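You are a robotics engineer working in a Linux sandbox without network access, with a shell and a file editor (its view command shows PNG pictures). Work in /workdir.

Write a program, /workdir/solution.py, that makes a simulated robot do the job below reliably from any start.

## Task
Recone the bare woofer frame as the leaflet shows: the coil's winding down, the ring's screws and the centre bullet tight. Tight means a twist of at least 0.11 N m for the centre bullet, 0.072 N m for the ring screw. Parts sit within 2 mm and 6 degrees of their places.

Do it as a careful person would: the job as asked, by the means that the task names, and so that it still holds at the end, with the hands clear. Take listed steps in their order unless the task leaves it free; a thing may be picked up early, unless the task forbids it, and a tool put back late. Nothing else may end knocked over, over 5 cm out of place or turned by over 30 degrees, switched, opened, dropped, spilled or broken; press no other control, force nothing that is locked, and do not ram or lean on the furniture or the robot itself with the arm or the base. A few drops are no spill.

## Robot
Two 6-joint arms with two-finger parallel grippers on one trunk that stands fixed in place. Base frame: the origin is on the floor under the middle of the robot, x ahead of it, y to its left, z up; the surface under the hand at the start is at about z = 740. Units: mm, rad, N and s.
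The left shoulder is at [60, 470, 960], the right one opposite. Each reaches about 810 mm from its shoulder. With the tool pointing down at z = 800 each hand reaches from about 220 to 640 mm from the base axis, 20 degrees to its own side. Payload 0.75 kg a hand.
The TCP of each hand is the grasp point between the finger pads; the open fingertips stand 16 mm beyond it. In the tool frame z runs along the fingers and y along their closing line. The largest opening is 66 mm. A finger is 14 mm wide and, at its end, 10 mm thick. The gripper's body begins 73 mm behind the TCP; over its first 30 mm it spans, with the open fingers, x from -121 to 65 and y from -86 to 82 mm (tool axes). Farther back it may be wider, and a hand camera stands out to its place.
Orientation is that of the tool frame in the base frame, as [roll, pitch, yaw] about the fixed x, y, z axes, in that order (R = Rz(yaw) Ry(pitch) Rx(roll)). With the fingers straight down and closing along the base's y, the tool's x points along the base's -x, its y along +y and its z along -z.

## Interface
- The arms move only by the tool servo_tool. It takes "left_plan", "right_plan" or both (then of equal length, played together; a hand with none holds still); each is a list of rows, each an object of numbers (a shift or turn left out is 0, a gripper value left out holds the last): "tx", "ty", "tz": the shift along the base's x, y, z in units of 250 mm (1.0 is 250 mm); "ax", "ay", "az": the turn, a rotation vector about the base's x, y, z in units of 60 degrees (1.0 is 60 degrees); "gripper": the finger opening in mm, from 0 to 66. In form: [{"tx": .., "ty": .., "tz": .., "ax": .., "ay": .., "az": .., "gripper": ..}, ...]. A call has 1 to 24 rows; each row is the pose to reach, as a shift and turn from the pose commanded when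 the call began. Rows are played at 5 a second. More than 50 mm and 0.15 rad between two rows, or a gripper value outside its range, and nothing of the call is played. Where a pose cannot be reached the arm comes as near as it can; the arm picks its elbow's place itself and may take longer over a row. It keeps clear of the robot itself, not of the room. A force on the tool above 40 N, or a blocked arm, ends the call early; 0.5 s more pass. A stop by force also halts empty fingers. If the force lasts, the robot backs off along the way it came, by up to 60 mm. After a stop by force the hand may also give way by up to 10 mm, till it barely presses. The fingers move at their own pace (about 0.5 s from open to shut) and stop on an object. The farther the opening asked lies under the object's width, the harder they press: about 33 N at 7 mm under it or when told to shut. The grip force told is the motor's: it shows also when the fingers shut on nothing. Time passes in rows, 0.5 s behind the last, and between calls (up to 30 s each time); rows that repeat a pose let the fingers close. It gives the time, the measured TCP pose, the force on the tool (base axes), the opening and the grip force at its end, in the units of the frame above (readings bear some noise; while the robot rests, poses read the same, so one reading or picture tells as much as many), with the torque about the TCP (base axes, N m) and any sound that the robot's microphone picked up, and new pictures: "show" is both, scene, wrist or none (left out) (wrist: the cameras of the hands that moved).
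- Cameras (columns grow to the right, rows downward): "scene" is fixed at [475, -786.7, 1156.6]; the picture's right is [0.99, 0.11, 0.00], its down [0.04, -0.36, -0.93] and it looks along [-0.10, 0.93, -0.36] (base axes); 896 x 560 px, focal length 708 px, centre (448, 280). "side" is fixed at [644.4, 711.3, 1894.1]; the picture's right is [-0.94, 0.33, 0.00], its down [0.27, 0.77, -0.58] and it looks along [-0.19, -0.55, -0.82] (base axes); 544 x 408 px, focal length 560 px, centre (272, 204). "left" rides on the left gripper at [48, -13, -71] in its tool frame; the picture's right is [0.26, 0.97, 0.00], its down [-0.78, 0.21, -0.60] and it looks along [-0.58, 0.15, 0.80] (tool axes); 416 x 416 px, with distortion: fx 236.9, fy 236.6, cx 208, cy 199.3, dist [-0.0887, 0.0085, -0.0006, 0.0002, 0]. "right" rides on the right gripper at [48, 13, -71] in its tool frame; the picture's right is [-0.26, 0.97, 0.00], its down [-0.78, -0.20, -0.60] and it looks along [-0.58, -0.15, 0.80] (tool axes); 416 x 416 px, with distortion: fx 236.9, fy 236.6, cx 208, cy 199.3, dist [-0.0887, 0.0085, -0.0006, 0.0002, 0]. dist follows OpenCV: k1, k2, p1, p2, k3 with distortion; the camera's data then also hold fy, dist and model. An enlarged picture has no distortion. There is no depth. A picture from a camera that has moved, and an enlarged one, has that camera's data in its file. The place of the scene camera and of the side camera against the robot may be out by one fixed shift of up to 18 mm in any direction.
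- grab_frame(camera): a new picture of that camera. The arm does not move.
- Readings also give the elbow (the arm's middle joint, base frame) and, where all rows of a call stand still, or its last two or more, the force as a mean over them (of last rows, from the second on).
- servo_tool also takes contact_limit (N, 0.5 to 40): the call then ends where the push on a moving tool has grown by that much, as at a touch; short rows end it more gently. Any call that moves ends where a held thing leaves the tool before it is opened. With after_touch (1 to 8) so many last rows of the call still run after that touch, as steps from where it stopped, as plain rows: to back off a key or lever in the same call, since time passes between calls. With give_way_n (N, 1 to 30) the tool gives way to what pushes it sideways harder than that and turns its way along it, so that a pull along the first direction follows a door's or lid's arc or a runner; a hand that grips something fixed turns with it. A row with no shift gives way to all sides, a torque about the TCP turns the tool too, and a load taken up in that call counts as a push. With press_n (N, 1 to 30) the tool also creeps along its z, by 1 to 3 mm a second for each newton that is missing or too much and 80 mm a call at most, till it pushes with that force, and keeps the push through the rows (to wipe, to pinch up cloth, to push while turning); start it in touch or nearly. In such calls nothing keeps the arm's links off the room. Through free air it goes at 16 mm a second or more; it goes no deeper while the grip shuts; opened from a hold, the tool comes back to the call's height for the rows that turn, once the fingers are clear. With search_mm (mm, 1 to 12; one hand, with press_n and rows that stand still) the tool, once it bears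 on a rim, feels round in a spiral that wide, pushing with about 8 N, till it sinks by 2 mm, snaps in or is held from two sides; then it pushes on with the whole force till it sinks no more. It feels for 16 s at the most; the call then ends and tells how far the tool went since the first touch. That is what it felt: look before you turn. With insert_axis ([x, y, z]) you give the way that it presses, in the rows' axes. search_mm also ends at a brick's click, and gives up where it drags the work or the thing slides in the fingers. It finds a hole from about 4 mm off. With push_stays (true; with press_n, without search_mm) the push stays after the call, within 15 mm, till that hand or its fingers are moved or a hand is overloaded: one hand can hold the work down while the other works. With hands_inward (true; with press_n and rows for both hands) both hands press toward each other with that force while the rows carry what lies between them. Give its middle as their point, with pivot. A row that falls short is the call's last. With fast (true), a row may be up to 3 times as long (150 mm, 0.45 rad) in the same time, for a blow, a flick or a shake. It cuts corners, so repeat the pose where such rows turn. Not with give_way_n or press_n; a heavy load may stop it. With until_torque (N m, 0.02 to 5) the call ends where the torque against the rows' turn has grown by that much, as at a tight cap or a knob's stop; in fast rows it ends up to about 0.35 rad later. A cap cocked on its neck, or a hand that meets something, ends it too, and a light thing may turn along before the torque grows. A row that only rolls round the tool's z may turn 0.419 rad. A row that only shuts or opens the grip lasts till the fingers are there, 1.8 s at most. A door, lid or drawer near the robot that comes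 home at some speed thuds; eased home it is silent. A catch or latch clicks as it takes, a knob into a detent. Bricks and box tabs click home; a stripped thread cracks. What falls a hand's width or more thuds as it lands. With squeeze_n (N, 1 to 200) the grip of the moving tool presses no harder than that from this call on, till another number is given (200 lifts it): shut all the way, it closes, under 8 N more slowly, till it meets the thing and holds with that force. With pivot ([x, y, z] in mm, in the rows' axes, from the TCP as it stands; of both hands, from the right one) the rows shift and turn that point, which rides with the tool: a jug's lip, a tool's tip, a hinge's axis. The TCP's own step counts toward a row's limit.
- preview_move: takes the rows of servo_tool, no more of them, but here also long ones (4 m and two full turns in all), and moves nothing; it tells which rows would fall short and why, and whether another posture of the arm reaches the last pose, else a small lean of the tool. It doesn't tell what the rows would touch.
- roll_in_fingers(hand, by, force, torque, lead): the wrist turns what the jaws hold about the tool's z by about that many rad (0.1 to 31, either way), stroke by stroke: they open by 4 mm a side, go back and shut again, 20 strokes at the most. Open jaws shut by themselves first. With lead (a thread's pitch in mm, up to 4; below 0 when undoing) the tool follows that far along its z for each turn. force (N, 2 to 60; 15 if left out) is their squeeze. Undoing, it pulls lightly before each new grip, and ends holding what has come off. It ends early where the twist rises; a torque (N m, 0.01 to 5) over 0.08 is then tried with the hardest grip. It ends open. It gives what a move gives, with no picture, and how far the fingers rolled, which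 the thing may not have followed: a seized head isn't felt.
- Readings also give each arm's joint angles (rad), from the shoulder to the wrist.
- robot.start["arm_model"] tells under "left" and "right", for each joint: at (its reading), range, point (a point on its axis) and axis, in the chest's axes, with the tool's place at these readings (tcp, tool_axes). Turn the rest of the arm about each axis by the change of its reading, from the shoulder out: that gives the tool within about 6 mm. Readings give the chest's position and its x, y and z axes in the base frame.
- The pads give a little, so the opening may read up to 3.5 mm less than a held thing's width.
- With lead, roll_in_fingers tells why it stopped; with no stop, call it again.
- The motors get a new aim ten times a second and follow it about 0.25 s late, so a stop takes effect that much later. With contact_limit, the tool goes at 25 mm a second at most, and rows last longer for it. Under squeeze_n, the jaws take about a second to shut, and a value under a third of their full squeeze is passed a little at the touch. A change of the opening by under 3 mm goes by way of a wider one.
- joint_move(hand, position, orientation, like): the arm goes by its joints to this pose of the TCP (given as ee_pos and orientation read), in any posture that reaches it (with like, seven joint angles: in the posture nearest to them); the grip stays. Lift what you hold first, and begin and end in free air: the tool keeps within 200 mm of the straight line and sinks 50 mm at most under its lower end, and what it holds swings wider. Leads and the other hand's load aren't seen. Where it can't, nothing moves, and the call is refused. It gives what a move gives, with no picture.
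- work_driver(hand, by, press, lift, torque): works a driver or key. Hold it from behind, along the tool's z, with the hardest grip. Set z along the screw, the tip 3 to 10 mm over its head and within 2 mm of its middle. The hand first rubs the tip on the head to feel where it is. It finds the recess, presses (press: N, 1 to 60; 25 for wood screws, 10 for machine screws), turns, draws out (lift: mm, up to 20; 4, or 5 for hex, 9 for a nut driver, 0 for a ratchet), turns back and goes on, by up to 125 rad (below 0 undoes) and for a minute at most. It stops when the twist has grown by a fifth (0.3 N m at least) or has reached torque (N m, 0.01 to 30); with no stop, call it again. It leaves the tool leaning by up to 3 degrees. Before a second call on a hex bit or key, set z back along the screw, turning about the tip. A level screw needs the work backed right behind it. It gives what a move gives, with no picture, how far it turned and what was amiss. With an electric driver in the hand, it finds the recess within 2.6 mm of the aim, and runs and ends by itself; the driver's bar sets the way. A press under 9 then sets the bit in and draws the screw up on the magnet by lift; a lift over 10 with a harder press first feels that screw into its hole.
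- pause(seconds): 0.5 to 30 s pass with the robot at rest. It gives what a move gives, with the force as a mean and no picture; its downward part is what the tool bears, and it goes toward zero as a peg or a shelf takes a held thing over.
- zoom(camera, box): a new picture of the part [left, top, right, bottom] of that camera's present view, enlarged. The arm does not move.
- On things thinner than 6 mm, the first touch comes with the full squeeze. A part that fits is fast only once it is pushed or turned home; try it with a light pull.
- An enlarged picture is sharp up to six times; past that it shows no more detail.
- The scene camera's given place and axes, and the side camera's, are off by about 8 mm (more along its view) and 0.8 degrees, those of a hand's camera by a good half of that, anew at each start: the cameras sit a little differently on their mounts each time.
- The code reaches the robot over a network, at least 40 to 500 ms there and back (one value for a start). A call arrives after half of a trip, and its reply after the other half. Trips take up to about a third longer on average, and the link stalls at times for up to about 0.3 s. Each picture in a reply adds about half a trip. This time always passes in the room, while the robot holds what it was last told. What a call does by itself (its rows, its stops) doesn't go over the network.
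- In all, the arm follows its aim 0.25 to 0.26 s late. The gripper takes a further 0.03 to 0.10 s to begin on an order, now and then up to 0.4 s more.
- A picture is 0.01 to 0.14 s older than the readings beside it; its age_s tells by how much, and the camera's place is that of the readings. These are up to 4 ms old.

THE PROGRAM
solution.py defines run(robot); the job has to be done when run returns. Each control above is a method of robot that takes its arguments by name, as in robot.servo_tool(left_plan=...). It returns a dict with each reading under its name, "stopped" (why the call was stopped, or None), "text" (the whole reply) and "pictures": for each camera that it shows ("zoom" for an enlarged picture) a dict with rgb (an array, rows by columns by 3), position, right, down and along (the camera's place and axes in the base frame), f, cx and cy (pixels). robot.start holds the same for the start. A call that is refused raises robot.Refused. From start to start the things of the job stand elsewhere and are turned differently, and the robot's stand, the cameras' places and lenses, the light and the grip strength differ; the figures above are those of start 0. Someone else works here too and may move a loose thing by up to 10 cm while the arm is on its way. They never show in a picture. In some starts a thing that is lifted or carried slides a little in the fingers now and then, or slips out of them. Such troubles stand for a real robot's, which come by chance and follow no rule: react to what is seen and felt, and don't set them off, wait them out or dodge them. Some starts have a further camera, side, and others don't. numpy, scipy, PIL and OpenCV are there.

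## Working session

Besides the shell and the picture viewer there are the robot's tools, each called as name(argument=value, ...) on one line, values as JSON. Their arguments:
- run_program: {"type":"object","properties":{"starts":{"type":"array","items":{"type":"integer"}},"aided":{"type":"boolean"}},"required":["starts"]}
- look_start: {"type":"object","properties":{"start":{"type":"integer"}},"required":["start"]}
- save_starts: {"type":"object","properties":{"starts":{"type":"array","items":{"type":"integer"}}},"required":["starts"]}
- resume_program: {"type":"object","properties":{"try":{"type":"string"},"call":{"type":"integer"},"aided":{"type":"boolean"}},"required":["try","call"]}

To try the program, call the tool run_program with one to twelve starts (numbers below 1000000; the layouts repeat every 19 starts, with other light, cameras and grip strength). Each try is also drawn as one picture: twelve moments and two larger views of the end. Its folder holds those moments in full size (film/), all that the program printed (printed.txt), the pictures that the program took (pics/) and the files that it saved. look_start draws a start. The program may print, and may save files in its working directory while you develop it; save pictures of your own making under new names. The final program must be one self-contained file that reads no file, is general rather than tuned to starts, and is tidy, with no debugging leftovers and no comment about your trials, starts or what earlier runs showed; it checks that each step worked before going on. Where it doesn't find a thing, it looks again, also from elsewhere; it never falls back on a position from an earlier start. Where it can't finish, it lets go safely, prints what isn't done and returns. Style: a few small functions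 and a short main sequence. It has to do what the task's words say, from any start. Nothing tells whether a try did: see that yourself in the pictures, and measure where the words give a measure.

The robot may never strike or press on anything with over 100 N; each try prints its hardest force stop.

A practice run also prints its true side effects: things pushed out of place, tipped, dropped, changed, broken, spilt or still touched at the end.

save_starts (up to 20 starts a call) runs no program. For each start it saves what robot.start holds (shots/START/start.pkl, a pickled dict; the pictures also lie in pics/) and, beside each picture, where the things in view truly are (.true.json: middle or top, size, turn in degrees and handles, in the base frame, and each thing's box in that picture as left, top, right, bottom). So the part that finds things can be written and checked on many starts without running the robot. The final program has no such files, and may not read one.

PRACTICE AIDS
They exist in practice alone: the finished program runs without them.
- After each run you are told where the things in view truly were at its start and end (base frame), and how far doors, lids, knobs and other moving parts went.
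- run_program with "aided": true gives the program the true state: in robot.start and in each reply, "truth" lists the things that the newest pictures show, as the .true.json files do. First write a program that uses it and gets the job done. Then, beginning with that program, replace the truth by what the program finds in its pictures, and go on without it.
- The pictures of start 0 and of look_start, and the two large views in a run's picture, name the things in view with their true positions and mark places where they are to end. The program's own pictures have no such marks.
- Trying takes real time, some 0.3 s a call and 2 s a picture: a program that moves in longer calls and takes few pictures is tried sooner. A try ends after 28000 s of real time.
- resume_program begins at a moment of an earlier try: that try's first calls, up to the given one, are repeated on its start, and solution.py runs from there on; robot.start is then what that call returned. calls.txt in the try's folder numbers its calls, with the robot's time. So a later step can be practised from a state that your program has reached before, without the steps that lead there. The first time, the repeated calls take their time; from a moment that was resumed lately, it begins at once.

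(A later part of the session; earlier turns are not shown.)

```bash
cd /workdir && cat src/i_handling.py src/z_main.py
```

```text
# ---------------------------------------------------------------- handling

HOPS = [(0, 0), (0, 0), (1.3, 0), (-1.3, 0), (0, 1.3), (0, -1.3)]


def gauge_grip(arm, *others):
    """Measures how the held part sits in the fingers, as before or slid or tipped in them; returns whether it shows there."""
    shape, tool = arm.load.shape, arm.tool()
    before, pinch = tool @ arm.load.at, pose(shape.grip_height * UP)
    poses = [shifted(before, -slid * UP) for slid in (0, 3, 6, 9)]
    poses += [nudged(before @ pinch, np.r_[0, 0, 0, tipped * tool[:3, 0]]) @ inv(pinch) for tipped in (-0.08, 0.08) if shape is SCREW]
    guesses = [Part(shape, at, arm.load.sunk) for at in poses]
    views = [eyed(viewer, guesses[1], 9) for viewer in (arm, *others)]
    spread = {RING: [2, 0.6, 1.5, 0.03, 0.06, 0.03], SCREW: [1.5, 0.6, 0.5, 0.02, 0.06, 0]}.get(shape, [2, 0.6, 1.5, 0.01, 0.06, 0])
    spread = np.multiply(spread, 1 if others or shape is not RING else [1, 1, 0, 0, 0, 1])
    shares = [refit(guess, views, spread, axes=tool[:3, :3]) for guess in guesses]
    arm.load.at = inv(tool) @ guesses[np.argmax([shares[0] + 0.1] + shares[1:])].at
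    return any(shares)


def pinched(shape, held, spot):
    """A part's pose in the tool once the fingers have centred this spot of it. They square the wide parts, and tip a screw on its end."""
    axis, spot_held = held[:3, 2], placed(held, spot)
    lean = spot_held[1] / shape.grip_height if shape is SCREW else np.arcsin(axis[1])
    rotation = turn(lean * np.cross([0, 1, 0], axis) / norm(axis[::2])) @ held[:3, :3]
    return pose(spot_held * [1, 0, 1] - rotation @ spot, rotation)


def pick(arm, room, part, grip):
    shape, leans = part.shape, part.shape.leans / 5
    spread = np.array([3, 3, 60 * leans, leans, leans, 0.04])
    arm.grip(breadth(shape, grip) + 14)
    travel(arm, room, standoff(part.at @ grip))
    views = [eyed(arm, part, 10)]
    if not refit(part, views, spread, (6, 4, 2, 1, 0.5)) or shape is COIL and upend(part, views):
        raise Trouble(f"the {shape.name} is not as it was")
    arm.move(part.at @ grip @ pose([0, 0, -19]), pace=15)
    if not refit(part, [eyed(arm, part)], spread / 2, least=0.8 * shape.least):
        raise Trouble(f"the {shape.name} is no longer under the hand")
    if arm.approach(part.at @ grip, (part.at @ grip)[:3, 2]) > min(shape.height / 4 + 1.5, 8):
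        raise Trouble(f"the hand was held up over the {shape.name}")
    arm.grip(0, squeeze_n=20)
    arm.grip(0, squeeze_n=200 if shape in (RING, SCREW) else 20)
    if not shape.width - 4 < arm.opening < breadth(shape, grip) + 2:
        raise Trouble(f"the fingers missed the {shape.name}")
    arm.load = Part(shape, pinched(shape, inv(arm.tool()) @ part.at, placed(grip, TIP)))
    arm.move(shifted(arm.tool(), 30 * UP), pace=10)
    gauge_grip(arm)


def aim_screw(arm, room, place):
    """Checks that the held screw still hangs straight, and corrects the woofer's place by a close look at the hole."""
    if not gauge_grip(arm):
        raise Trouble("the screw has swung in the fingers")
    expected = room.woofer.at @ shifted(place, (SCREW.entry - SCREW.seat) * UP)
    hole = Part(HOLE, expected)
    view = eyed(arm, hole)
    view.blank(placed(arm.tool(), arm.load.hull()))
    refit(hole, [view], [1, 1, 0.7, 0, 0, 0], (2, 1, 0.5))
    room.woofer.at = shifted(room.woofer.at, gap(expected, hole.at)[:3] * [1, 1, 0])


def insert(arm, room, place):
    """Sets the held part on its seat in the woofer, feeling round for the way in if it catches."""
    shape, woofer = arm.load.shape, room.woofer
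    place = inv(woofer.at) @ easiest(arm, room, Part(shape, woofer.at @ place), inv(arm.load.at))[1]

    def over(height, hop=(0, 0)):
        return shifted(woofer.at @ place, [*hop, height - shape.seat]) @ inv(arm.load.at)

    for hop in HOPS:
        arm.load.sunk = 0
        travel(arm, room, lifted(arm, over(105), 0))
        watch_woofer(arm, room)
        gauge_grip(arm, *[room.other(arm)] * (shape is not SCREW))
        high = lifted(arm, over(105), 0)
        arm.follow(arm.line(high) + arm.line(over(shape.entry + 21, hop), 15, high))
        aim_screw(arm, room, place) if shape is SCREW else gauge_grip(arm)
        arm.approach(over(shape.entry + 1, hop), push=shape.push)
        if arm.approach(over(shape.seat, hop), till=shape.drop, push=shape.push, pace=3) < shape.proud:
            arm.load.sunk = shape.sunk
            if shape is not SCREW or gauge_grip(arm):
                return
        arm.move(shifted(arm.tool(), (shape.entry - shape.seat + 6) * UP), pace=10)
    raise Trouble(f"the {shape.name} does not go down to its seat")


def let_go(arm):
    arm.load = None
    arm.relax()
    arm.grip(min(arm.opening + 12, 66))
    arm.move(standoff(arm.tool()), pace=12)


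def set_down(arm, room, part):
    """Sets the held part down on the bench, in this pose or a like one."""
    part.at = easiest(arm, room, part, inv(arm.load.at))[1]
    travel(arm, room, shifted(part.at, 25 * UP) @ inv(arm.load.at))
    arm.approach(part.at @ inv(arm.load.at), till=-1, push=0.5, pace=4)
    room.parts.append(part)


def seated(room, part, place):
    miss = (room.woofer.at @ place - part.at)[:3]
    return norm(miss[:2, 3]) < 2 and abs(miss[2, 3]) < 2 and norm(miss[:, 2]) < 6 * DEGREE


def sighted(arm, room, shape, place):
    """The part that was just let go at a place in the woofer, as it shows from where the hand is or else from closer views."""
    watch_woofer(arm, room)
    part = Part(shape, room.woofer.at @ place, shape.sunk)
    views = [eyed(viewer, part) for viewer in room.arms]
    if refit(part, views, [2, 2, 3, 0.04, 0.04, 0.02 * (shape is RING)], least=0.8 * shape.least) and seated(room, part, place):
        return part
    return examine(room, shape, placed(room.woofer.at, place[:3, 3]), shape.sunk)


def carry(room, parts, places):
    """Takes one of the parts to one of the places in the woofer, or a stop nearer to that, and looks where it has got to."""
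    arm, part, grip, goal = plan(room, parts, places)
    try:
        try:
            pick(arm, room, part, grip)
        finally:
            room.parts.remove(part)
        if isinstance(goal, Part):
            return set_down(arm, room, goal)
        insert(arm, room, places[goal])
    except Trouble:
        if arm.load:
            stops = stops_for(room, part) if part.shape is SCREW or room.inside(part) else []
            set_down(arm, room, min(stops, key=lambda stop: easiest(arm, room, stop, inv(arm.load.at))[0], default=part))
        raise
    finally:
        let_go(arm)
    if part.shape is RING:
        room.woofer.shape = RINGED_FRAME
    room.add(sighted(arm, room, part.shape, places[goal]))


# ---------------------------------------------------------------- tightening

ROLLS = np.arange(-2.7, 2.71, 0.3)


def stances(room, part):
    """Ways to turn a part: their cost, the arm, the tool's pose in the woofer at the start of a stroke, and the stroke's angle."""
    spot, posts = placed(room.woofer.at, np.r_[part.at[:2, 3], part.shape.turn_height]), room.posts([room.woofer])
    for arm in room.arms:
        for tilt in np.radians([0, 1, 2]):
            rotation = hand_down(heading(spot - arm.shoulder), tilt)
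            tool = pose(spot - rotation @ [0, 0, 16], rotation)
            if arm.span(tool) < 580:
                rolled = [tool @ pose(rotation=about_z(angle)) for angle in ROLLS]
                clear = [room.crowding(hand_points(arm, there, part.shape.width + 10), posts) < 0.2 for there in rolled]
                for first, last in combinations(range(len(ROLLS)), 2):
                    sweep, aside = ROLLS[last] - ROLLS[first], abs(ROLLS[last] + ROLLS[first])
                    if sweep < 3.7 and all(clear[first:last + 1]):
                        yield arm.awkwardness(tool) + 8 * tilt + 1 / sweep + aside / 100, arm, inv(room.woofer.at) @ rolled[first], sweep


def draw_near(room, part):
    """Slides the woofer a little, by its ring, toward the arm that is nearest to a part in it."""
    wrist = placed(room.woofer.at, np.r_[part.at[:2, 3], part.shape.turn_height + HAND + 16])
    arm = min(room.arms, key=lambda arm: norm(arm.shoulder - wrist))
    pull = level(heading(arm.shoulder - wrist)) * np.clip(norm(arm.shoulder - wrist) - 568, 15, 45)
    tools = [at @ grip_on(RING, 0, side=side) for at in Part(RING, pose(68 * UP)).like_poses() for side in (-1, 1)]
    tool = min(tools, key=lambda tool: arm.awkwardness(room.woofer.at @ tool) - (room.woofer.at @ tool)[:3, 3] @ pull / 1000)
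    arm.grip(RING.width + 12)
    travel(arm, room, shifted(room.woofer.at @ tool, 45 * UP))
    watch_woofer(arm, room)
    arm.move(shifted(room.woofer.at @ tool, 18 * UP), pace=15)
    arm.approach(room.woofer.at @ tool)
    arm.grip(0, squeeze_n=20)
    start = arm.tool()
    arm.move(shifted(start, pull), pace=5)
    room.woofer.at = shifted(room.woofer.at, gap(start, arm.tool())[:3] * [1, 1, 0])
    let_go(arm)


def roll(arm, angle, opening, pace=0.4, **options):
    """Opens or shuts the fingers and turns the hand about them; returns how far it turned."""
    count, start = int(abs(angle) / pace) + 1, arm.q[5]
    steps = [np.r_[0, 0, 0, arm.command[:3, 2] * angle * i / count] for i in range(count + 1)]
    arm.play(steps[:1] + steps[:23], gripper=opening, **options)
    return arm.q[5] - start


def take_stance(room, part):
    """Brings the open fingers down round a threaded part; returns the arm, its pose and the angle of its strokes."""
    if not any(stances(room, part)):
        draw_near(room, part)
    _, arm, tool, sweep = min(stances(room, part), key=lambda option: option[0], default=[None] * 4)
    if not arm:
        raise Trouble(f"no arm can turn the {part.shape.name}")
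    arm.grip(part.shape.width + 16)
    travel(arm, room, lifted(arm, shifted(room.woofer.at @ tool, 45 * UP), 0))
    arm.order(forward(arm.q), arm.angles)
    watch_woofer(arm, room)
    tool = room.woofer.at @ tool
    if not arm.move(shifted(tool, 18 * UP), pace=12) or arm.approach(tool, till=0.5, push=0.5) > 4:
        raise Trouble(f"the hand was held up over the {part.shape.name}")
    arm.grip(part.shape.width + 6)
    return arm, tool, sweep


def stroke(arm, part, sweep, pace):
    """Grips and turns, near the thread's end only till the part holds against its twist; returns whether it held, and whether at once."""
    shape, command = part.shape, arm.command
    arm.grip(0, squeeze_n=200)
    if abs(arm.opening - shape.width + 1) > 3:
        raise Trouble(f"the fingers missed the {shape.name}")
    turned = roll(arm, sweep, 0, pace, **{"until_torque": shape.torque} if part.turned + sweep > shape.thread - 3 else {})
    part.turned, held = part.turned + turned, bool(arm.reply["stopped"])
    if held:  # the stop has turned it back a little
        arm.order(command @ pose(rotation=about_z(turned)), arm.angles)
        roll(arm, min(shape.cinch, max(sweep - turned, 0.1)), 0)
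    return held, turned < 1 and arm.opening > shape.width - 4


def run_down(arm, part, tool, sweep):
    """Turns a part down its thread, stroke by stroke, till it holds twice running or the full grip has slipped round it."""
    shape, angle, held_before = part.shape, arm.q[5], False
    for _ in range(int(shape.thread / sweep) + 10):
        arm.hover(shifted(tool, min(part.turned / shape.thread, 1) * (shape.home - shape.seat) * UP))
        held, at_once = stroke(arm, part, sweep, shape.pace if held_before else 0.4)
        if held and held_before and at_once or not held and part.turned > shape.thread + 10 and arm.opening > shape.width - 4:
            return
        held_before = held
        roll(arm, angle - arm.q[5], shape.width + 6)
    raise Trouble(f"the {shape.name} does not get tight")


def tighten(room, part):
    """Tightens a part, whose pose is given in the woofer, and looks whether it has gone all the way down."""
    shape, part.turned = part.shape, min(part.turned, part.shape.thread)
    arm, tool, sweep = take_stance(room, part)
    try:
        run_down(arm, part, tool, sweep)
    finally:
        let_go(arm)
    home = shifted(part.at, (shape.home - shape.seat) * UP)
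    seen = sighted(arm, room, shape, home)
    if not seen or not seated(room, seen, home):
        raise Trouble(f"the {shape.name} has not gone all the way down")


# ---------------------------------------------------------------- the job

def persist(room, step, *arguments, tries=4):
    """Tries a step a few times, and differently after a trouble."""
    for count in range(tries):
        try:
            room.whim = 0.15 * bool(count)
            return step(room, *arguments)
        except Trouble as trouble:
            if count == tries - 1:
                raise
            print(f"Trying again: {trouble}.")


def strike_off(room, shape, places):
    """Strikes off the places in the woofer where a part of this shape has been seen to sit."""
    for part, place in product(room.loose(shape), places):
        if seated(room, part, place):
            room.parts.remove(part)
            room.wanted.remove(shape)
            places[:] = [other for other in places if other is not place]
    room.woofer.shape = FRAME if RING in room.wanted else RINGED_FRAME


def fill(room, shape, places):
    """Brings parts of this shape to the places in the woofer."""
    for _ in range(3 * len(places) + 1):
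        if room.missing(shape):
            gather(room, shape, places)
        strike_off(room, shape, places)
        if not places:
            return
        if not room.loose(shape):
            raise Trouble(f"the {shape.name} is not to be seen")
        carry(room, room.loose(shape), places)
    raise Trouble(f"the {shape.name} does not get to its place")


def mount(room, shape):
    places = [pose(spot + shape.seat * UP) for spot in (INSERTS if shape is SCREW else np.zeros((1, 3)))]
    persist(room, fill, shape, list(places), tries=5 + len(places))
    places.sort(key=lambda place: min(norm(placed(room.woofer.at, place[:3, 3]) - arm.shoulder) for arm in room.arms))
    for place in places * bool(shape.thread):
        persist(room, tighten, Part(shape, place))


def run(robot):
    room, left = Room(robot), [COIL, SPIDER, CONE, RING, SCREW, BULLET]
    try:
        persist(room, prepare)
        while left:
            mount(room, left[0])
            left.pop(0)
    except (Trouble, robot.Refused) as trouble:
        print(f"Stopped: {trouble}. Not done: {', '.join(shape.name for shape in left)}.")
    for arm in room.arms:
        with suppress(Trouble, robot.Refused):
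            rest(arm, room)
```

```bash
cd /workdir && cat src/d_vision.py src/e_finding.py
```

```text
# ---------------------------------------------------------------- seeing

FINGER = np.array([[-2.3, 0, 16.3], [8.8, 0, 16.3], [8.8, 2, 16.3], [-25, 5, -60], [-25, 60, -60], [20, 7.5, -42], [20, 30, -42]])


def finger_points(opening, side):
    return (FINGER + [0, opening / 2, 0]) * [1, side, 1]


def lens_pixel(arm, point):
    """Where a point shows in the hand camera's own, distorted picture, and how far ahead of it the point lies."""
    seen = placed(inv(arm.tool() @ arm.eye()), point)
    flat = seen[:2] / seen[2]
    square, (k1, k2) = flat @ flat, arm.lens["dist"][:2]
    return flat * (1 + k1 * square + k2 * square ** 2) * arm.lens["f"] + [arm.lens["cx"], arm.lens["cy"]], seen[2]


class View:
    """An enlarged picture from a hand camera, in log colours, with the fingers blanked out."""

    def __init__(self, arm, box):
        picture = arm.robot.zoom(camera=arm.name, box=[float(edge) for edge in box])["pictures"]["zoom"]
        self.arm, self.f, self.middle = arm, picture["f"], np.array([picture["cx"], picture["cy"]]) - 0.5
        self.q = backward(shifted(camera_pose(picture) @ inv(arm.mount), -arm.shoulder))
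        self.rgb = picture["rgb"]
        self.colours = np.log(cv2.GaussianBlur(picture["rgb"].astype(np.float32), (0, 0), 0.7) + 10)
        green = self.colours[(abs(self.colours @ GREENER - 0.2) < 0.14) & (self.colours @ BLUER > -0.2)]
        self.bench = np.median(green, axis=0) if len(green) else np.full(3, np.nan)
        for side in (-1, 1):
            self.blank(placed(arm.tool(self.q), finger_points(arm.opening, side)))

    def blank(self, points):
        cv2.fillConvexPoly(self.colours, cv2.convexHull(self.pixels(points).round().astype(np.int32)), (np.nan,) * 3)

    def camera(self, error=None):
        return self.arm.tool(self.q, error) @ self.arm.eye(error)

    def pixels(self, points, camera=None):
        seen = placed(inv(self.camera() if camera is None else camera), points)
        return seen[..., :2] / np.maximum(seen[..., 2:], 1) * self.f + self.middle

    def shows(self, part):
        pixels = self.pixels(part.hull())
        return (pixels.max(axis=0) > 0).all() and (pixels.min(axis=0) < len(self.rgb)).all()

    def sample(self, pixels):
        x, y = pixels.astype(np.float32).transpose(2, 0, 1)
        return cv2.remap(self.colours, x, y, cv2.INTER_LINEAR, borderValue=(np.nan,) * 3)


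def look(arm, point, radius):
    """A view of a ball of this radius round a point, from where the hand is."""
    size = len(arm.lens["rgb"])
    pixel, depth = lens_pixel(arm, point)
    half = np.clip(radius * arm.lens["f"] / depth, size / 12, size / 2)
    pixel = np.clip(pixel, half, size - half)
    return View(arm, np.r_[pixel - half, pixel + half])


def eyed(arm, part, margin=6):
    return look(arm, part.middle(), np.hypot(part.shape.radius, part.shape.height / 2) + margin)


def agreed(rises, normals):
    """Where, on its line across the outline, each edge lies at the one shift of the picture that suits most of them."""
    middle = (rises.shape[1] - 1) / 2
    shifts = np.mgrid[-middle:middle:41j, -middle:middle:41j].reshape(2, -1)
    places = np.rint(middle + normals @ shifts[:, norm(shifts, axis=0) <= middle]).astype(int)
    votes = np.take_along_axis(np.minimum(rises, 0.3), places, axis=1).sum(axis=0)
    return places[:, votes.argmax()]


class Edges:
    """The edges found in a view within reach (mm) of a part's outline, expected at a pose.

    On steel, which mirrors, any change of colour counts that goes across the outline rather than along it.
    """

    def __init__(self, view, part, at, reach):
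        self.view, self.camera = view, view.camera()
        camera = inv(at) @ self.camera
        points, normals, colours = part.shape.outline(camera[:3, 3], part.sunk)
        normals = (normals @ camera[:3, :3])[:, :2]
        normals /= norm(normals, axis=1, keepdims=True)
        self.pixel = max(np.median(placed(inv(camera), points)[:, 2]), 20) / view.f
        self.blur = max(1.0, 0.15 / self.pixel)
        count = int(max(reach / self.pixel / self.blur, 1.5) * 2) + 2
        steps = np.arange(-count, count + 1) * self.blur / 2
        expected = view.pixels(placed(at, points))
        lines = expected[:, None] + steps[:, None] * normals[:, None]
        shades = np.exp(view.sample(lines))
        visible = np.isfinite(shades[:, count - 3:count + 4]).all(axis=(1, 2))
        means = np.nansum(shades, axis=1, keepdims=True) / np.maximum(np.isfinite(shades).sum(axis=1, keepdims=True), 1)
        changes = shades[:, 3:] + shades[:, 2:-1] - shades[:, 1:-2] - shades[:, :-3]
        rises = likely = np.einsum("nsc,nc->ns", np.nan_to_num(changes / means), colours)
        if part.shape.mark[0] is STEEL:
            middles, aside = (lines[:, 1:-2] + lines[:, 2:-1]) / 2, normals[:, None, ::-1] * [self.blur, -self.blur]
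            along = np.exp(view.sample(middles + aside)) - np.exp(view.sample(middles - aside))
            rises = 3 * np.fmax(norm(changes / (means + 20), axis=2) - 2 * norm(along / (means + 20), axis=2), 0)
            likely = rises * (abs(np.arange(rises.shape[1]) - agreed(rises, normals)[:, None]) < 4)
        best = 1 + likely[:, 1:-1].argmax(axis=1)
        before, peak, after = (rises[np.arange(len(best)), best + i] for i in (-1, 0, 1))
        offsets = steps[best] + self.blur * (0.75 + (before - after) / np.minimum(before - 2 * peak + after, -1e-6) / 4)
        good = visible & (peak > 0.12) & (peak >= before) & (peak >= after)
        self.points, self.normals, self.visible = points[good], normals[good], visible.sum()
        self.found = (expected + offsets[:, None] * normals)[good]

    def misses(self, at, error=None):
        pixels = self.view.pixels(placed(at, self.points), self.camera if error is None else self.view.camera(error))
        return np.sum((pixels - self.found) * self.normals, axis=1) / self.blur


def tamed(misses, scale):
    """Residuals in which strays count for little."""
    return np.sign(misses) * np.sqrt(np.log1p((misses / scale) ** 2))


def refit(part, views, spread, reaches=(4, 2, 1, 0.5), least=None, axes=np.eye(3)):
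    """Moves a part, free by spread along and about the axes, to suit the views; returns the share of its outline found, or 0."""
    def at(free):
        return nudged(part.at, np.kron(np.eye(2), axes) @ (free * spread))

    def misses(free):
        tried = at(free)
        return np.concatenate([free] + [tamed(e.misses(tried), max(0.5, reach / e.pixel / e.blur / 4)) for e in edges])

    views, free = [view for view in views if view.shows(part)], np.zeros(6)
    for reach in reaches:
        edges = [Edges(view, part, at(free), reach) for view in views]
        free = least_squares(misses, free, max_nfev=8, ftol=1e-3).x
    share = sum(np.sum(abs(e.misses(at(free))) < max(1, 0.3 / e.pixel / e.blur)) for e in edges) / max(sum(e.visible for e in edges), 30)
    if share < (least or part.shape.least):
        return 0.0
    part.at = at(free)
    return share


# ---------------------------------------------------------------- finding

CELL = 1.5
PLAN = np.stack(np.meshgrid(np.arange(200, 700, CELL), np.arange(-560, 500, CELL), [0.0], indexing="ij"), -1)[:, :, 0]
WORK_AREA = (abs(PLAN - [460, 0, 0]) < [195, 440, 1]).all(axis=2)


def known_mean(layers):
    count = np.isfinite(layers).sum(axis=0)
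    return np.where(count, np.nansum(layers, axis=0) / np.maximum(count, 1), np.nan)


def tone_plan(views, tone, height):
    """How well a plan of the bench, drawn at this height over it, shows a tone in the mean of the views."""
    plans = []
    for view in views:
        tones = (view.colours - view.bench) @ np.array([GREENER, BLUER, BRIGHTER]).T
        likeness = np.exp(-np.sum(((tones - tone[0]) / tone[1]) ** 2, axis=2)).astype(np.float32)
        axes = np.array([[0, CELL, 0], [CELL, 0, 0], PLAN[0, 0] + (BENCH + height) * UP - view.camera()[:3, 3]]).T
        lens = np.array([[view.f, 0, view.middle[0]], [0, view.f, view.middle[1]], [0, 0, 1]])
        plans.append(cv2.warpPerspective(likeness, lens @ view.camera()[:3, :3].T @ axes, PLAN.shape[1::-1],
                                         flags=cv2.INTER_LINEAR | cv2.WARP_INVERSE_MAP, borderValue=np.nan))
    return known_mean(plans)


def ring_mean(plan, inner, outer):
    """The mean of a plan on a ring round each point, where enough of it is seen."""
    line = np.arange(-int(outer / CELL), int(outer / CELL) + 1) * CELL
    radii = np.hypot(line[:, None], line[None])
    kernel = ((radii >= inner) & (radii <= outer)).astype(np.float32)
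    seen, total = (cv2.filter2D(layer.astype(np.float32), -1, kernel, borderType=cv2.BORDER_CONSTANT)
                   for layer in (np.isfinite(plan), np.nan_to_num(plan)))
    return np.where(seen > 0.35 * kernel.sum(), total / np.maximum(seen, 1), np.nan)


def spots(views, shape, fallen=False):
    """Places on the bare bench where the shape's mark shows, the likeliest first."""
    tone, height, inner, outer = shape.mark
    height, clear = height + shape.stands, outer + 4
    if fallen:
        height, inner, clear = min(shape.mark[1], shape.radius), inner * (not shape.lies), max(outer, shape.height / 2) + 4
    plan = tone_plan(views, tone, height)
    score = ring_mean(plan, inner, outer) - 1.5 * np.nan_to_num(ring_mean(plan, clear, clear + 6))
    score = np.nan_to_num(score) * (ring_mean(tone_plan(views, BARE, height), clear, clear + 21) > (0.15 if fallen else 0.25))
    score *= (score > (0.17 if tone is STEEL and not fallen else 0.08)) * (0.4 + 0.6 * WORK_AREA)
    while score.max() > 0:
        spot = PLAN.reshape(-1, 3)[score.argmax()]
        yield spot + BENCH * UP
        score[norm(PLAN - spot, axis=2) < clear + 6] = 0


def hole_angle(part, views):
    """How far the part's holes are turned from where its pose has them."""
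    count, z, colour = part.shape.holes
    angles = np.radians(np.arange(360))
    points = placed(part.at, (HOLE_CIRCLE + np.arange(-4, 5))[:, None, None] * level(angles) + z * UP)
    shades = np.vstack([view.sample(view.pixels(points)) @ colour for view in views])
    folded = np.nan_to_num(known_mean((shades - np.nanmedian(shades)).reshape(-1, 360 // count)))
    return wrapped(angles[np.argmax(sum(np.roll(folded, shift) for shift in range(-3, 4)))], 2 * np.pi / count)


def settle(part, views, loose=0.0):
    """Fits a part that is only roughly placed; loose frees its height and tilt. Returns the share of its outline found."""
    leans, widest = part.shape.leans + loose, part.shape.radius / 2
    spread = [4, 4, 30 * leans, leans, leans, 0.1 * (part.at[2, 2] < 0.9)]
    refit(part, views, spread, np.minimum((10, 6, 4, 2), widest), least=0.1)
    if part.shape.holes:
        part.at, spread[5] = part.at @ pose(rotation=about_z(hole_angle(part, views))), 0.03
    return refit(part, views, spread, np.minimum((3, 2, 1, 0.5), widest))


def find(shape, views, count=1, yaw=0.0, loose=0.0):
    """Up to count upright parts of this shape. Those of steel are too faint to fit from afar."""
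    parts = []
    for spot in islice(spots(views, shape), count + 3):
        part = Part(shape, pose(spot + shape.stands * UP, about_z(yaw)))
        if len(parts) < count and (shape.mark[0] is STEEL or settle(part, views, loose)):
            parts.append(part)
    return parts


def slide(part, views):
    """Shifts a part sideways to where its outline crosses the most edges, and returns how marked these are."""
    step = max(part.shape.radius, part.shape.height) / 20
    shifts, marked = step * np.mgrid[-15:16, -15:16, 0:1].reshape(3, -1).T, 0
    for view in views:
        camera = inv(part.at) @ view.camera()
        points, normals, _ = part.shape.outline(camera[:3, 3], part.sunk)
        points, normals = placed(part.at, points) + shifts[:, None], normals @ part.at[:3, :3].T
        normals *= step / norm(normals, axis=1, keepdims=True)
        change = view.sample(view.pixels(points + normals)) - view.sample(view.pixels(points - normals))
        marked += np.minimum(np.nan_to_num(norm(change, axis=2) + 3 * abs(change @ GREENER)), 0.5).mean(axis=1)
    part.at = shifted(part.at, shifts[marked.argmax()])
    return marked.max()


def upend(part, views):
    """Turns the coil's pose end over end, and says so, if its red winding shows at the top."""
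    redder = 0
    for view in views:
        camera = placed(inv(part.at), view.camera()[:3, 3])
        side = 14.3 * level(heading(camera) + np.linspace(-0.6, 0.6, 9)) + np.array([6, 34])[:, None, None] * UP
        ends = np.median(view.sample(view.pixels(placed(part.at, side))) @ GREENER, axis=1)
        redder += np.nan_to_num(ends[0] - ends[1]) * max(0, norm(camera[:2]) - 20) / norm(camera)
    if redder > 0.02:
        part.at = part.at @ pose(COIL.height * UP, about_y(np.pi))
    return redder > 0.02


def recognise(shape, poses, views, sunk=0):
    """The part that the views show in about one of these poses, if they show one."""
    guesses = sorted((Part(shape, at, sunk) for at in poses), key=lambda part: -slide(part, views))[:4]
    shares = [settle(part, views, 0.03 if shape.lies else 0.1) for part in guesses]
    if max(shares) < max(shape.least, 0.45):
        return None
    part = guesses[np.argmax(shares)]
    if shape is COIL:
        upend(part, views)
    return part


def drivers(x, y):
    """The wooden block with its middle at this spot, and the two screwdrivers that stand in it."""
    return [post(x, y, 811, 0, 72, 190), post(x, y + 41, 967, 8, 30, 30), post(x - 6, y + 41, 856, 6, 52), post(x, y - 45, 938, 18)]


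def find_drivers(views):
    wood = np.nan_to_num(tone_plan(views, WOOD, 70))
    score = cv2.blur(wood, (131, 53)) - cv2.blur(wood, (161, 83))
    row, column = np.unravel_index(score.argmax(), score.shape)
    if score.max() < 0.1:
        return []
    across = np.pad(wood[row:row + 50, max(column - 60, 0):column + 60].mean(axis=1), (0, 3))
    return drivers(*PLAN[row, column, :2] + [CELL * np.argmax(across[:-3] - across[3:]) - 31, 0])


def find_leaflet(views):
    """The foot of the leaning leaflet, as x over y."""
    paper = cv2.blur(np.nan_to_num(tone_plan(views, PAPER, 0)), (25, 5)) * (PLAN[..., 0] > 570) > 0.45
    foot = np.where(paper.any(axis=0), PLAN[paper.argmax(axis=0), 0, 0], 900.0)
    return PLAN[0, :, 1], cv2.erode(foot[None], np.ones((1, 33), np.uint8))[0]


def find_free_spots(views):
    """Places in the middle of the bench with nothing near them."""
    bare = np.nan_to_num(ring_mean(tone_plan(views, BARE, 0), 0, 45))[60:190:25, 180:570:25]
    return PLAN[60:190:25, 180:570:25][bare > 0.8 * bare.max()] + BENCH * UP
```

```bash
cd /workdir && cat build.sh dev/e20.py dev/ed.py dev/q79.py; ls dev | tr '\n' ' '; cat dev/trace.py; cat dev/aid.py; cat dev/rec.py; ls; ls runs 2>/dev/null | tail -15
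```

```text
#!/bin/bash
# build.sh: final program;  build.sh dev/eN.py: program + recorder + experiment
cd /workdir; if [ -n "$1" ]; then cat src/*.py dev/rec.py dev/aid.py dev/trace.py "$@" > solution.py; else cat src/*.py > solution.py; fi; python3 -m py_compile solution.py
# the full job, traced; with aid, the truth is logged after some strokes
def near_state(room,arm,why):
    T=truth_now(G['R'],room.other(arm).name); c=arm.tool()[:3,3]; F=T.get('frame',[None])[0]
    S=[t for t in T.get('screw',[])+T.get('bullet',[]) if norm((t['centre']-c)[:2])<14 and t['centre'][2]>790]
    say('   ST',why,[short(t) for t in S+[F] if t],[(t['yaw']-F['yaw'])%360 for t in S if F])
_stroke=stroke
def stroke(arm,part,*a):
    r=_stroke(arm,part,*a); why=f'turned {part.turned:.2f} held {r[0]}'
    if 'truth' in G['R'].start: near_state(G['room'],arm,why)
    else: say('   ST',why,[],[])
    return r
_run=run
def run(robot): recorded(robot,_run)
def sub(f,a,b,n=1):
    f=f if '/' in f else [x for x in __import__('glob').glob('/workdir/src/*.py') if x.split('/')[-1].startswith(f)][0]
    s=open(f).read(); assert s.count(a)>=1,(f,a); assert n==0 or s.count(a)==n,(f,a,s.count(a)); open(f,'w').write(s.replace(a,b))
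def cut(f,start,end,new):
    f=f if '/' in f else [x for x in __import__('glob').glob('/workdir/src/*.py') if x.split('/')[-1].startswith(f)][0]
    s=open(f).read(); a=s.index(start); b=s.index(end,a) if end else len(s); open(f,'w').write(s[:a]+new+s[b:])
import sys; sys.argv=sys.argv[:1]
exec(open('/workdir/dev/mock.py').read())
R=Mock(0); room=Room(R); O=[]; sh=BULLET
room.woofer,room.fixtures,room.leaflet=R.frame,R.fix,R.leaf
R.parts=[p for p in R.parts if p.shape is BULLET]; room.woofer.shape=RINGED_FRAME
room.parts=list(R.parts); room.free=find_free_spots(0); p=room.loose(sh)[0]; print(np.round(R.fix),R.frame.at[:3,3],p.middle())
def breadth(shape,grip): return shape.width+26*abs(grip[2,1])
rows=[]; arm=room.arms[1]
for tilt in [1,8,16,24,32,40,50,60,-8,-15,-22,-30,-40]:
    for skew in np.arange(-5,6)*.1:
        g=grip_on(sh,np.radians(tilt),skew); c,at=easiest(arm,room,p,g); T=at@g
        if c<50: rows.append((round(c,2),tilt,round(skew,2),round(np.degrees(np.arccos(-T[2,2]))),round(np.degrees(heading(T[:3,2]))),round(np.degrees(heading(T[:3,1]))),round(arm.span(T)),round(arm.awkwardness(T),2),[round(room.crowding(hand_points(arm,T,breadth(sh,g)+14),q[None]),2) for q in room.posts([p])]))
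for r in sorted(rows)[:40]: print(r)
aid.py base.py cal.pkl cal.py cal2.py cal3.py common.py e1.py e10.py e11.py e12.py e13.py e14.py e15.py e16.py e17.py e18.py e19.py e2.py e20.py e21.py e3.py e4.py e5.py e6.py e7.py e8.py e9.py ed.py flt.sh gauge.pkl geo.py h1.py h2.py holes.pkl jl.py kin.py layouts.pkl lib.py light.py load.py mkgauge.py mkset.py mkset2.py mkset3.py mkset4.py mkstride.py mock.py p5.py play.py play2.py play3.py plot.py q1.py q10.py q11.py q12.py q13.py q14.py q15.py q16.py q17.py q18.py q19.py q2.py q20.py q21.py q22.py q23.py q24.py q25.py q26.py q27.py q28.py q29.py q3.py q30.py q31.py q32.py q33.py q34.py q35.py q36.py q37.py q38.py q39.py q4.py q40.py q41.py q42.py q43.py q44.py q45.py q46.py q47.py q48.py q49.py q5.py q50.py q51.py q52.py q53.py q54.py q55.py q56.py q57.py q58.py q59.py q6.py q60.py q61.py q62.py q63.py q64.py q65.py q7.py q70.py q71.py q72.py q73.py q74.py q75.py q76.py q77.py q78.py q79.py q8.py q9.py rec.py sh2.py show.py sk.py st.py steel.pkl steel2.pkl steel3.pkl stride.pkl surveys.pkl sv.py t1.py trace.py var1.py def true_of(R,shape):
    return [t for t in R.last.get('truth',[]) if NAMES.get(t['name']) is shape or (shape is RINGED_FRAME and NAMES.get(t['name']) is FRAME)]
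def short(t): return f"{t['centre']} y{t['yaw']:.0f} t{t.get('tilt',0)}"
def truth_now(R,camera='scene'):
    T={}
    for t in R.grab_frame(camera=camera).get('truth',[]):
        if t['name'] in NAMES: T.setdefault(NAMES[t['name']].name,[]).append(t)
    return T
def told(p): return f"{p.shape.name} {p.middle().round(1)} t{np.degrees(np.arccos(np.clip(p.at[2,2],-1,1))):.0f}" if p else 'None'
_refit=refit
def refit(part,views,spread,reaches=(4,2,1,.5),least=None,axes=np.eye(3)):
    was=part.at; q=_refit(part,views,spread,reaches,least,axes); g=gap(was,part.at); who=sys._getframe(1).f_code.co_name
    if who=='<listcomp>': who=sys._getframe(2).f_code.co_name
    if who=='settle': who=sys._getframe(2).f_code.co_name.replace('<listcomp>','recognise')+'/s'
    if (least or 1)>.1 and who not in('sight','sight/s'):
        T=true_of(views[0].arm.robot,part.shape) if not who.startswith('find') else []
        t=min(T,key=lambda t:norm(t['centre']-part.middle())) if T else None
        say('  fit',who,part.shape.name,[v.call for v in views][-3:],g[:3],np.degrees(g[3:]).round(1),round(q,2),'at',part.middle().round(1),*(['true',short(t)] if t else []))
        if not who.startswith('find'):
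            for v in views: TAGS.append((f'{who} {part.shape.name}{"+" if part.shape is RINGED_FRAME else ""} {q:.2f}',v.call,part.at))
    return q
_vi=View.__init__
def _init(s,arm,*a,**k): _vi(s,arm,*a,**k); s.call=len(arm.robot.log)-1
View.__init__=_init
_c=Arm.stride
def _stride(a,goal,way,sink):
    r=_c(a,goal,way,sink); f=a.load.at if a.load else pose(TIP); g=gap(goal@f,a.tool()@f); say('      c',len(a.robot.log)-1,round(sink,1),g[:3].round(1),round(np.degrees(norm(g[3:])),1),a.force.round(),round(a.lag[1]*1000)); return r
Arm.stride=_stride
_d=Arm.approach
def _approach(a,*p,**k): r=_d(a,*p,**k); say('    approach',sys._getframe(1).f_code.co_name,round(r,2)); return r
Arm.approach=_approach
_n=Arm.note
def _note(a,r):
    _n(a,r); x=[l for l in r.get('text','').split('\n') if not l.startswith(('left_','right_','clock','chest','left joints','right joints','stops so','truth'))]
    if x and hasattr(a,'mount'): say('    !!',len(a.robot.log)-1,[l[:150] for l in x])
    if time.time()-G['t0']>G.get('limit',5600): say('TIME UP'); raise SystemExit
    return r
Arm.note=_note
_g=Arm.grip
def _grip(a,o,**k):
    r=_g(a,o,**k)
    if o==0: say('    grip',len(a.robot.log)-1,a.opening,r[a.name+'_finger_force'])
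    return r
Arm.grip=_grip
def traced(name,show):
    f=globals()[name]
    def g(*a,**k):
        R=G['R']; say('>',name,len(R.log),'t',R.last['clock'],'w',round(time.time()-G['t0']),'cpu',round(time.process_time()),*[x.name if isinstance(x,(Shape,Arm)) else told(x) if isinstance(x,Part) else x.round() for x in a if isinstance(x,(Shape,Arm,Part)) or getattr(x,'shape',0)==(3,)])
        try: r=f(*a,**k)
        except Trouble as t: say('< TROUBLE',name,t); raise
        if show: say('<',name,show(r,*a))
        return r
    globals()[name]=g
traced('plan',lambda r,*a:f"{r[0].name} {told(r[1])} tilt {np.degrees(np.arccos(-r[2][2,2])):.0f} span {r[0].span(r[1].at@r[2]):.0f} place {told(r[3]) if isinstance(r[3],Part) else r[3]}")
traced('survey',lambda r,room:[(p.shape.name,p.middle().round().tolist()) for p in room.parts]+[np.round(room.fixtures[:1]).tolist(),room.leaflet[1].min(),len(room.free)])
traced('calibrate',lambda r,room,*a:[np.round([np.median(abs(e.misses(room.woofer.at,a.error))) for e in a.sightings],1).tolist() for a in room.arms])
traced('take_stance',lambda r,*a:f"{r[0].name} z {placed(r[1],[0,0,16])[2]:.1f} sweep {r[2]:.1f} span {r[0].span(r[0].tool()):.0f} tilt {np.degrees(np.arccos(min(1,-r[0].tool()[2,2]))):.0f}")
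for _name in('sighted','examine'): traced(_name,lambda r,*a:told(r))
for _name in('pick','insert','tighten','set_down','find_frame','gather','draw_near'): traced(_name,None)
_roll=roll
def roll(arm,angle,opening,*p,**k):
    r=_roll(arm,angle,opening,*p,**k); T=arm.tool()
    say('    roll',len(arm.robot.log)-1,round(angle,2),round(r,3),k,'tw %.2f'%(np.array(arm.reply[arm.name+'_moment'])@T[:3,2]),'STOP'*bool(arm.reply['stopped']),placed(T,[0,0,16]),arm.force,arm.opening); return r
_ri=Room.__init__
def _rinit(s,r): G['room']=s; _ri(s,r)
Room.__init__=_rinit
def recorded(robot,job):
    R=G['R']=Rec(robot); G['t0']=time.time()
    try: job(R)
    except SystemExit: print('TIME UP')
    finally: say('END t',R.last['clock'],'w',round(time.time()-G['t0'])); finish(R,G['room'])
_h=Arm.hover
def _hover(a,goal,*p,**k):
    m=gap(goal,a.tool())[:3]; n=len(a.robot.log); _h(a,goal,*p,**k); g=gap(goal,a.tool()); say('      h',n,len(a.robot.log)-n,m,'->',g[:3],round(np.degrees(norm(g[3:])),1),(a.lag*1000).round()[:5])
Arm.hover=_hover
NAMES={'bare woofer frame':FRAME,'voice coil':COIL,'spider ring':SPIDER,'paper cone':CONE,'clamp ring':RING,'ring screw':SCREW,'centre bullet':BULLET}
def true_things(T):
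    parts=[];fixtures=[];frame=None;leaflet=([0],[900])
    for t in T:
        c=np.array(t['centre'],float)
        if t['name'] in NAMES:
            sh=NAMES[t['name']]; p=Part(sh,pose(c-[0,0,sh.height/2],about_z(np.radians(t['yaw']+(45 if sh is FRAME else 0))))); p.tilt=t.get('tilt',0)
            if sh is FRAME: frame=p
            else: parts.append(p)
        if t['name']=='electric cross screwdriver':
            fixtures=drivers(c[0]+1,c[1]-41)
        if t['name']=='leaflet':
            d=level(np.radians(t['yaw'])); n=level(np.radians(t['yaw']-90)); e=[c+n*t['size'][1]/2+s*210*d for s in(1,-1)]
            leaflet=([e[0][1]-41,e[0][1]-40,e[1][1]+40,e[1][1]+41],[900,e[0][0],e[1][0],900])
    return frame,parts,fixtures,leaflet
import pickle, time, sys, os
np.set_printoptions(precision=2,suppress=True,linewidth=200)
class Rec:
    def __init__(s,robot):
        s.r=robot; s.log=[('start',{},s.strip(robot.start))]; s.start=robot.start; s.Refused=robot.Refused; s.last=dict(robot.start)
    def strip(s,r):
        d=dict(r)
        if 'pictures' in d: d['pictures']={c:dict({k:v for k,v in p.items() if k!='rgb'},**({'jpg':cv2.imencode('.jpg',p['rgb'][...,::-1],[cv2.IMWRITE_JPEG_QUALITY,94,cv2.IMWRITE_JPEG_SAMPLING_FACTOR,cv2.IMWRITE_JPEG_SAMPLING_FACTOR_444])[1].tobytes()} if c=='zoom' else {})) for c,p in d['pictures'].items()}
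        return d
    def __getattr__(s,n):
        def f(**k):
            t=time.time(); r=getattr(s.r,n)(**k); s.log.append((n,k,dict(s.strip(r),wall=(t,time.time(),time.process_time())))); s.last.update(r); return r
        return f
OUT=open('out.txt','w',buffering=1); TAGS=[]; G={}
def say(*a): OUT.write(' '.join(str(x) for x in a)+'\n')
def finish(R,room):
    pickle.dump(R.log,open('log.pkl','wb')); pickle.dump(TAGS,open('tags.pkl','wb'))
    pickle.dump(([a.error for a in room.arms],room.woofer.at if room.woofer else None),open('cal.pkl','wb'))
__pycache__
build.sh
dev
mont.py
pics
runs
shots
solution.py
src
src_026
src_028
src_029
src_030
src_032
src_033
start0
v
032_start72
032_start73
032_start75
033_start76
033_start77
033_start79
033_start80
033_start81
033_start82
033_start87
033_start89
033_start90
033_start93
033_start95
033_start98
```

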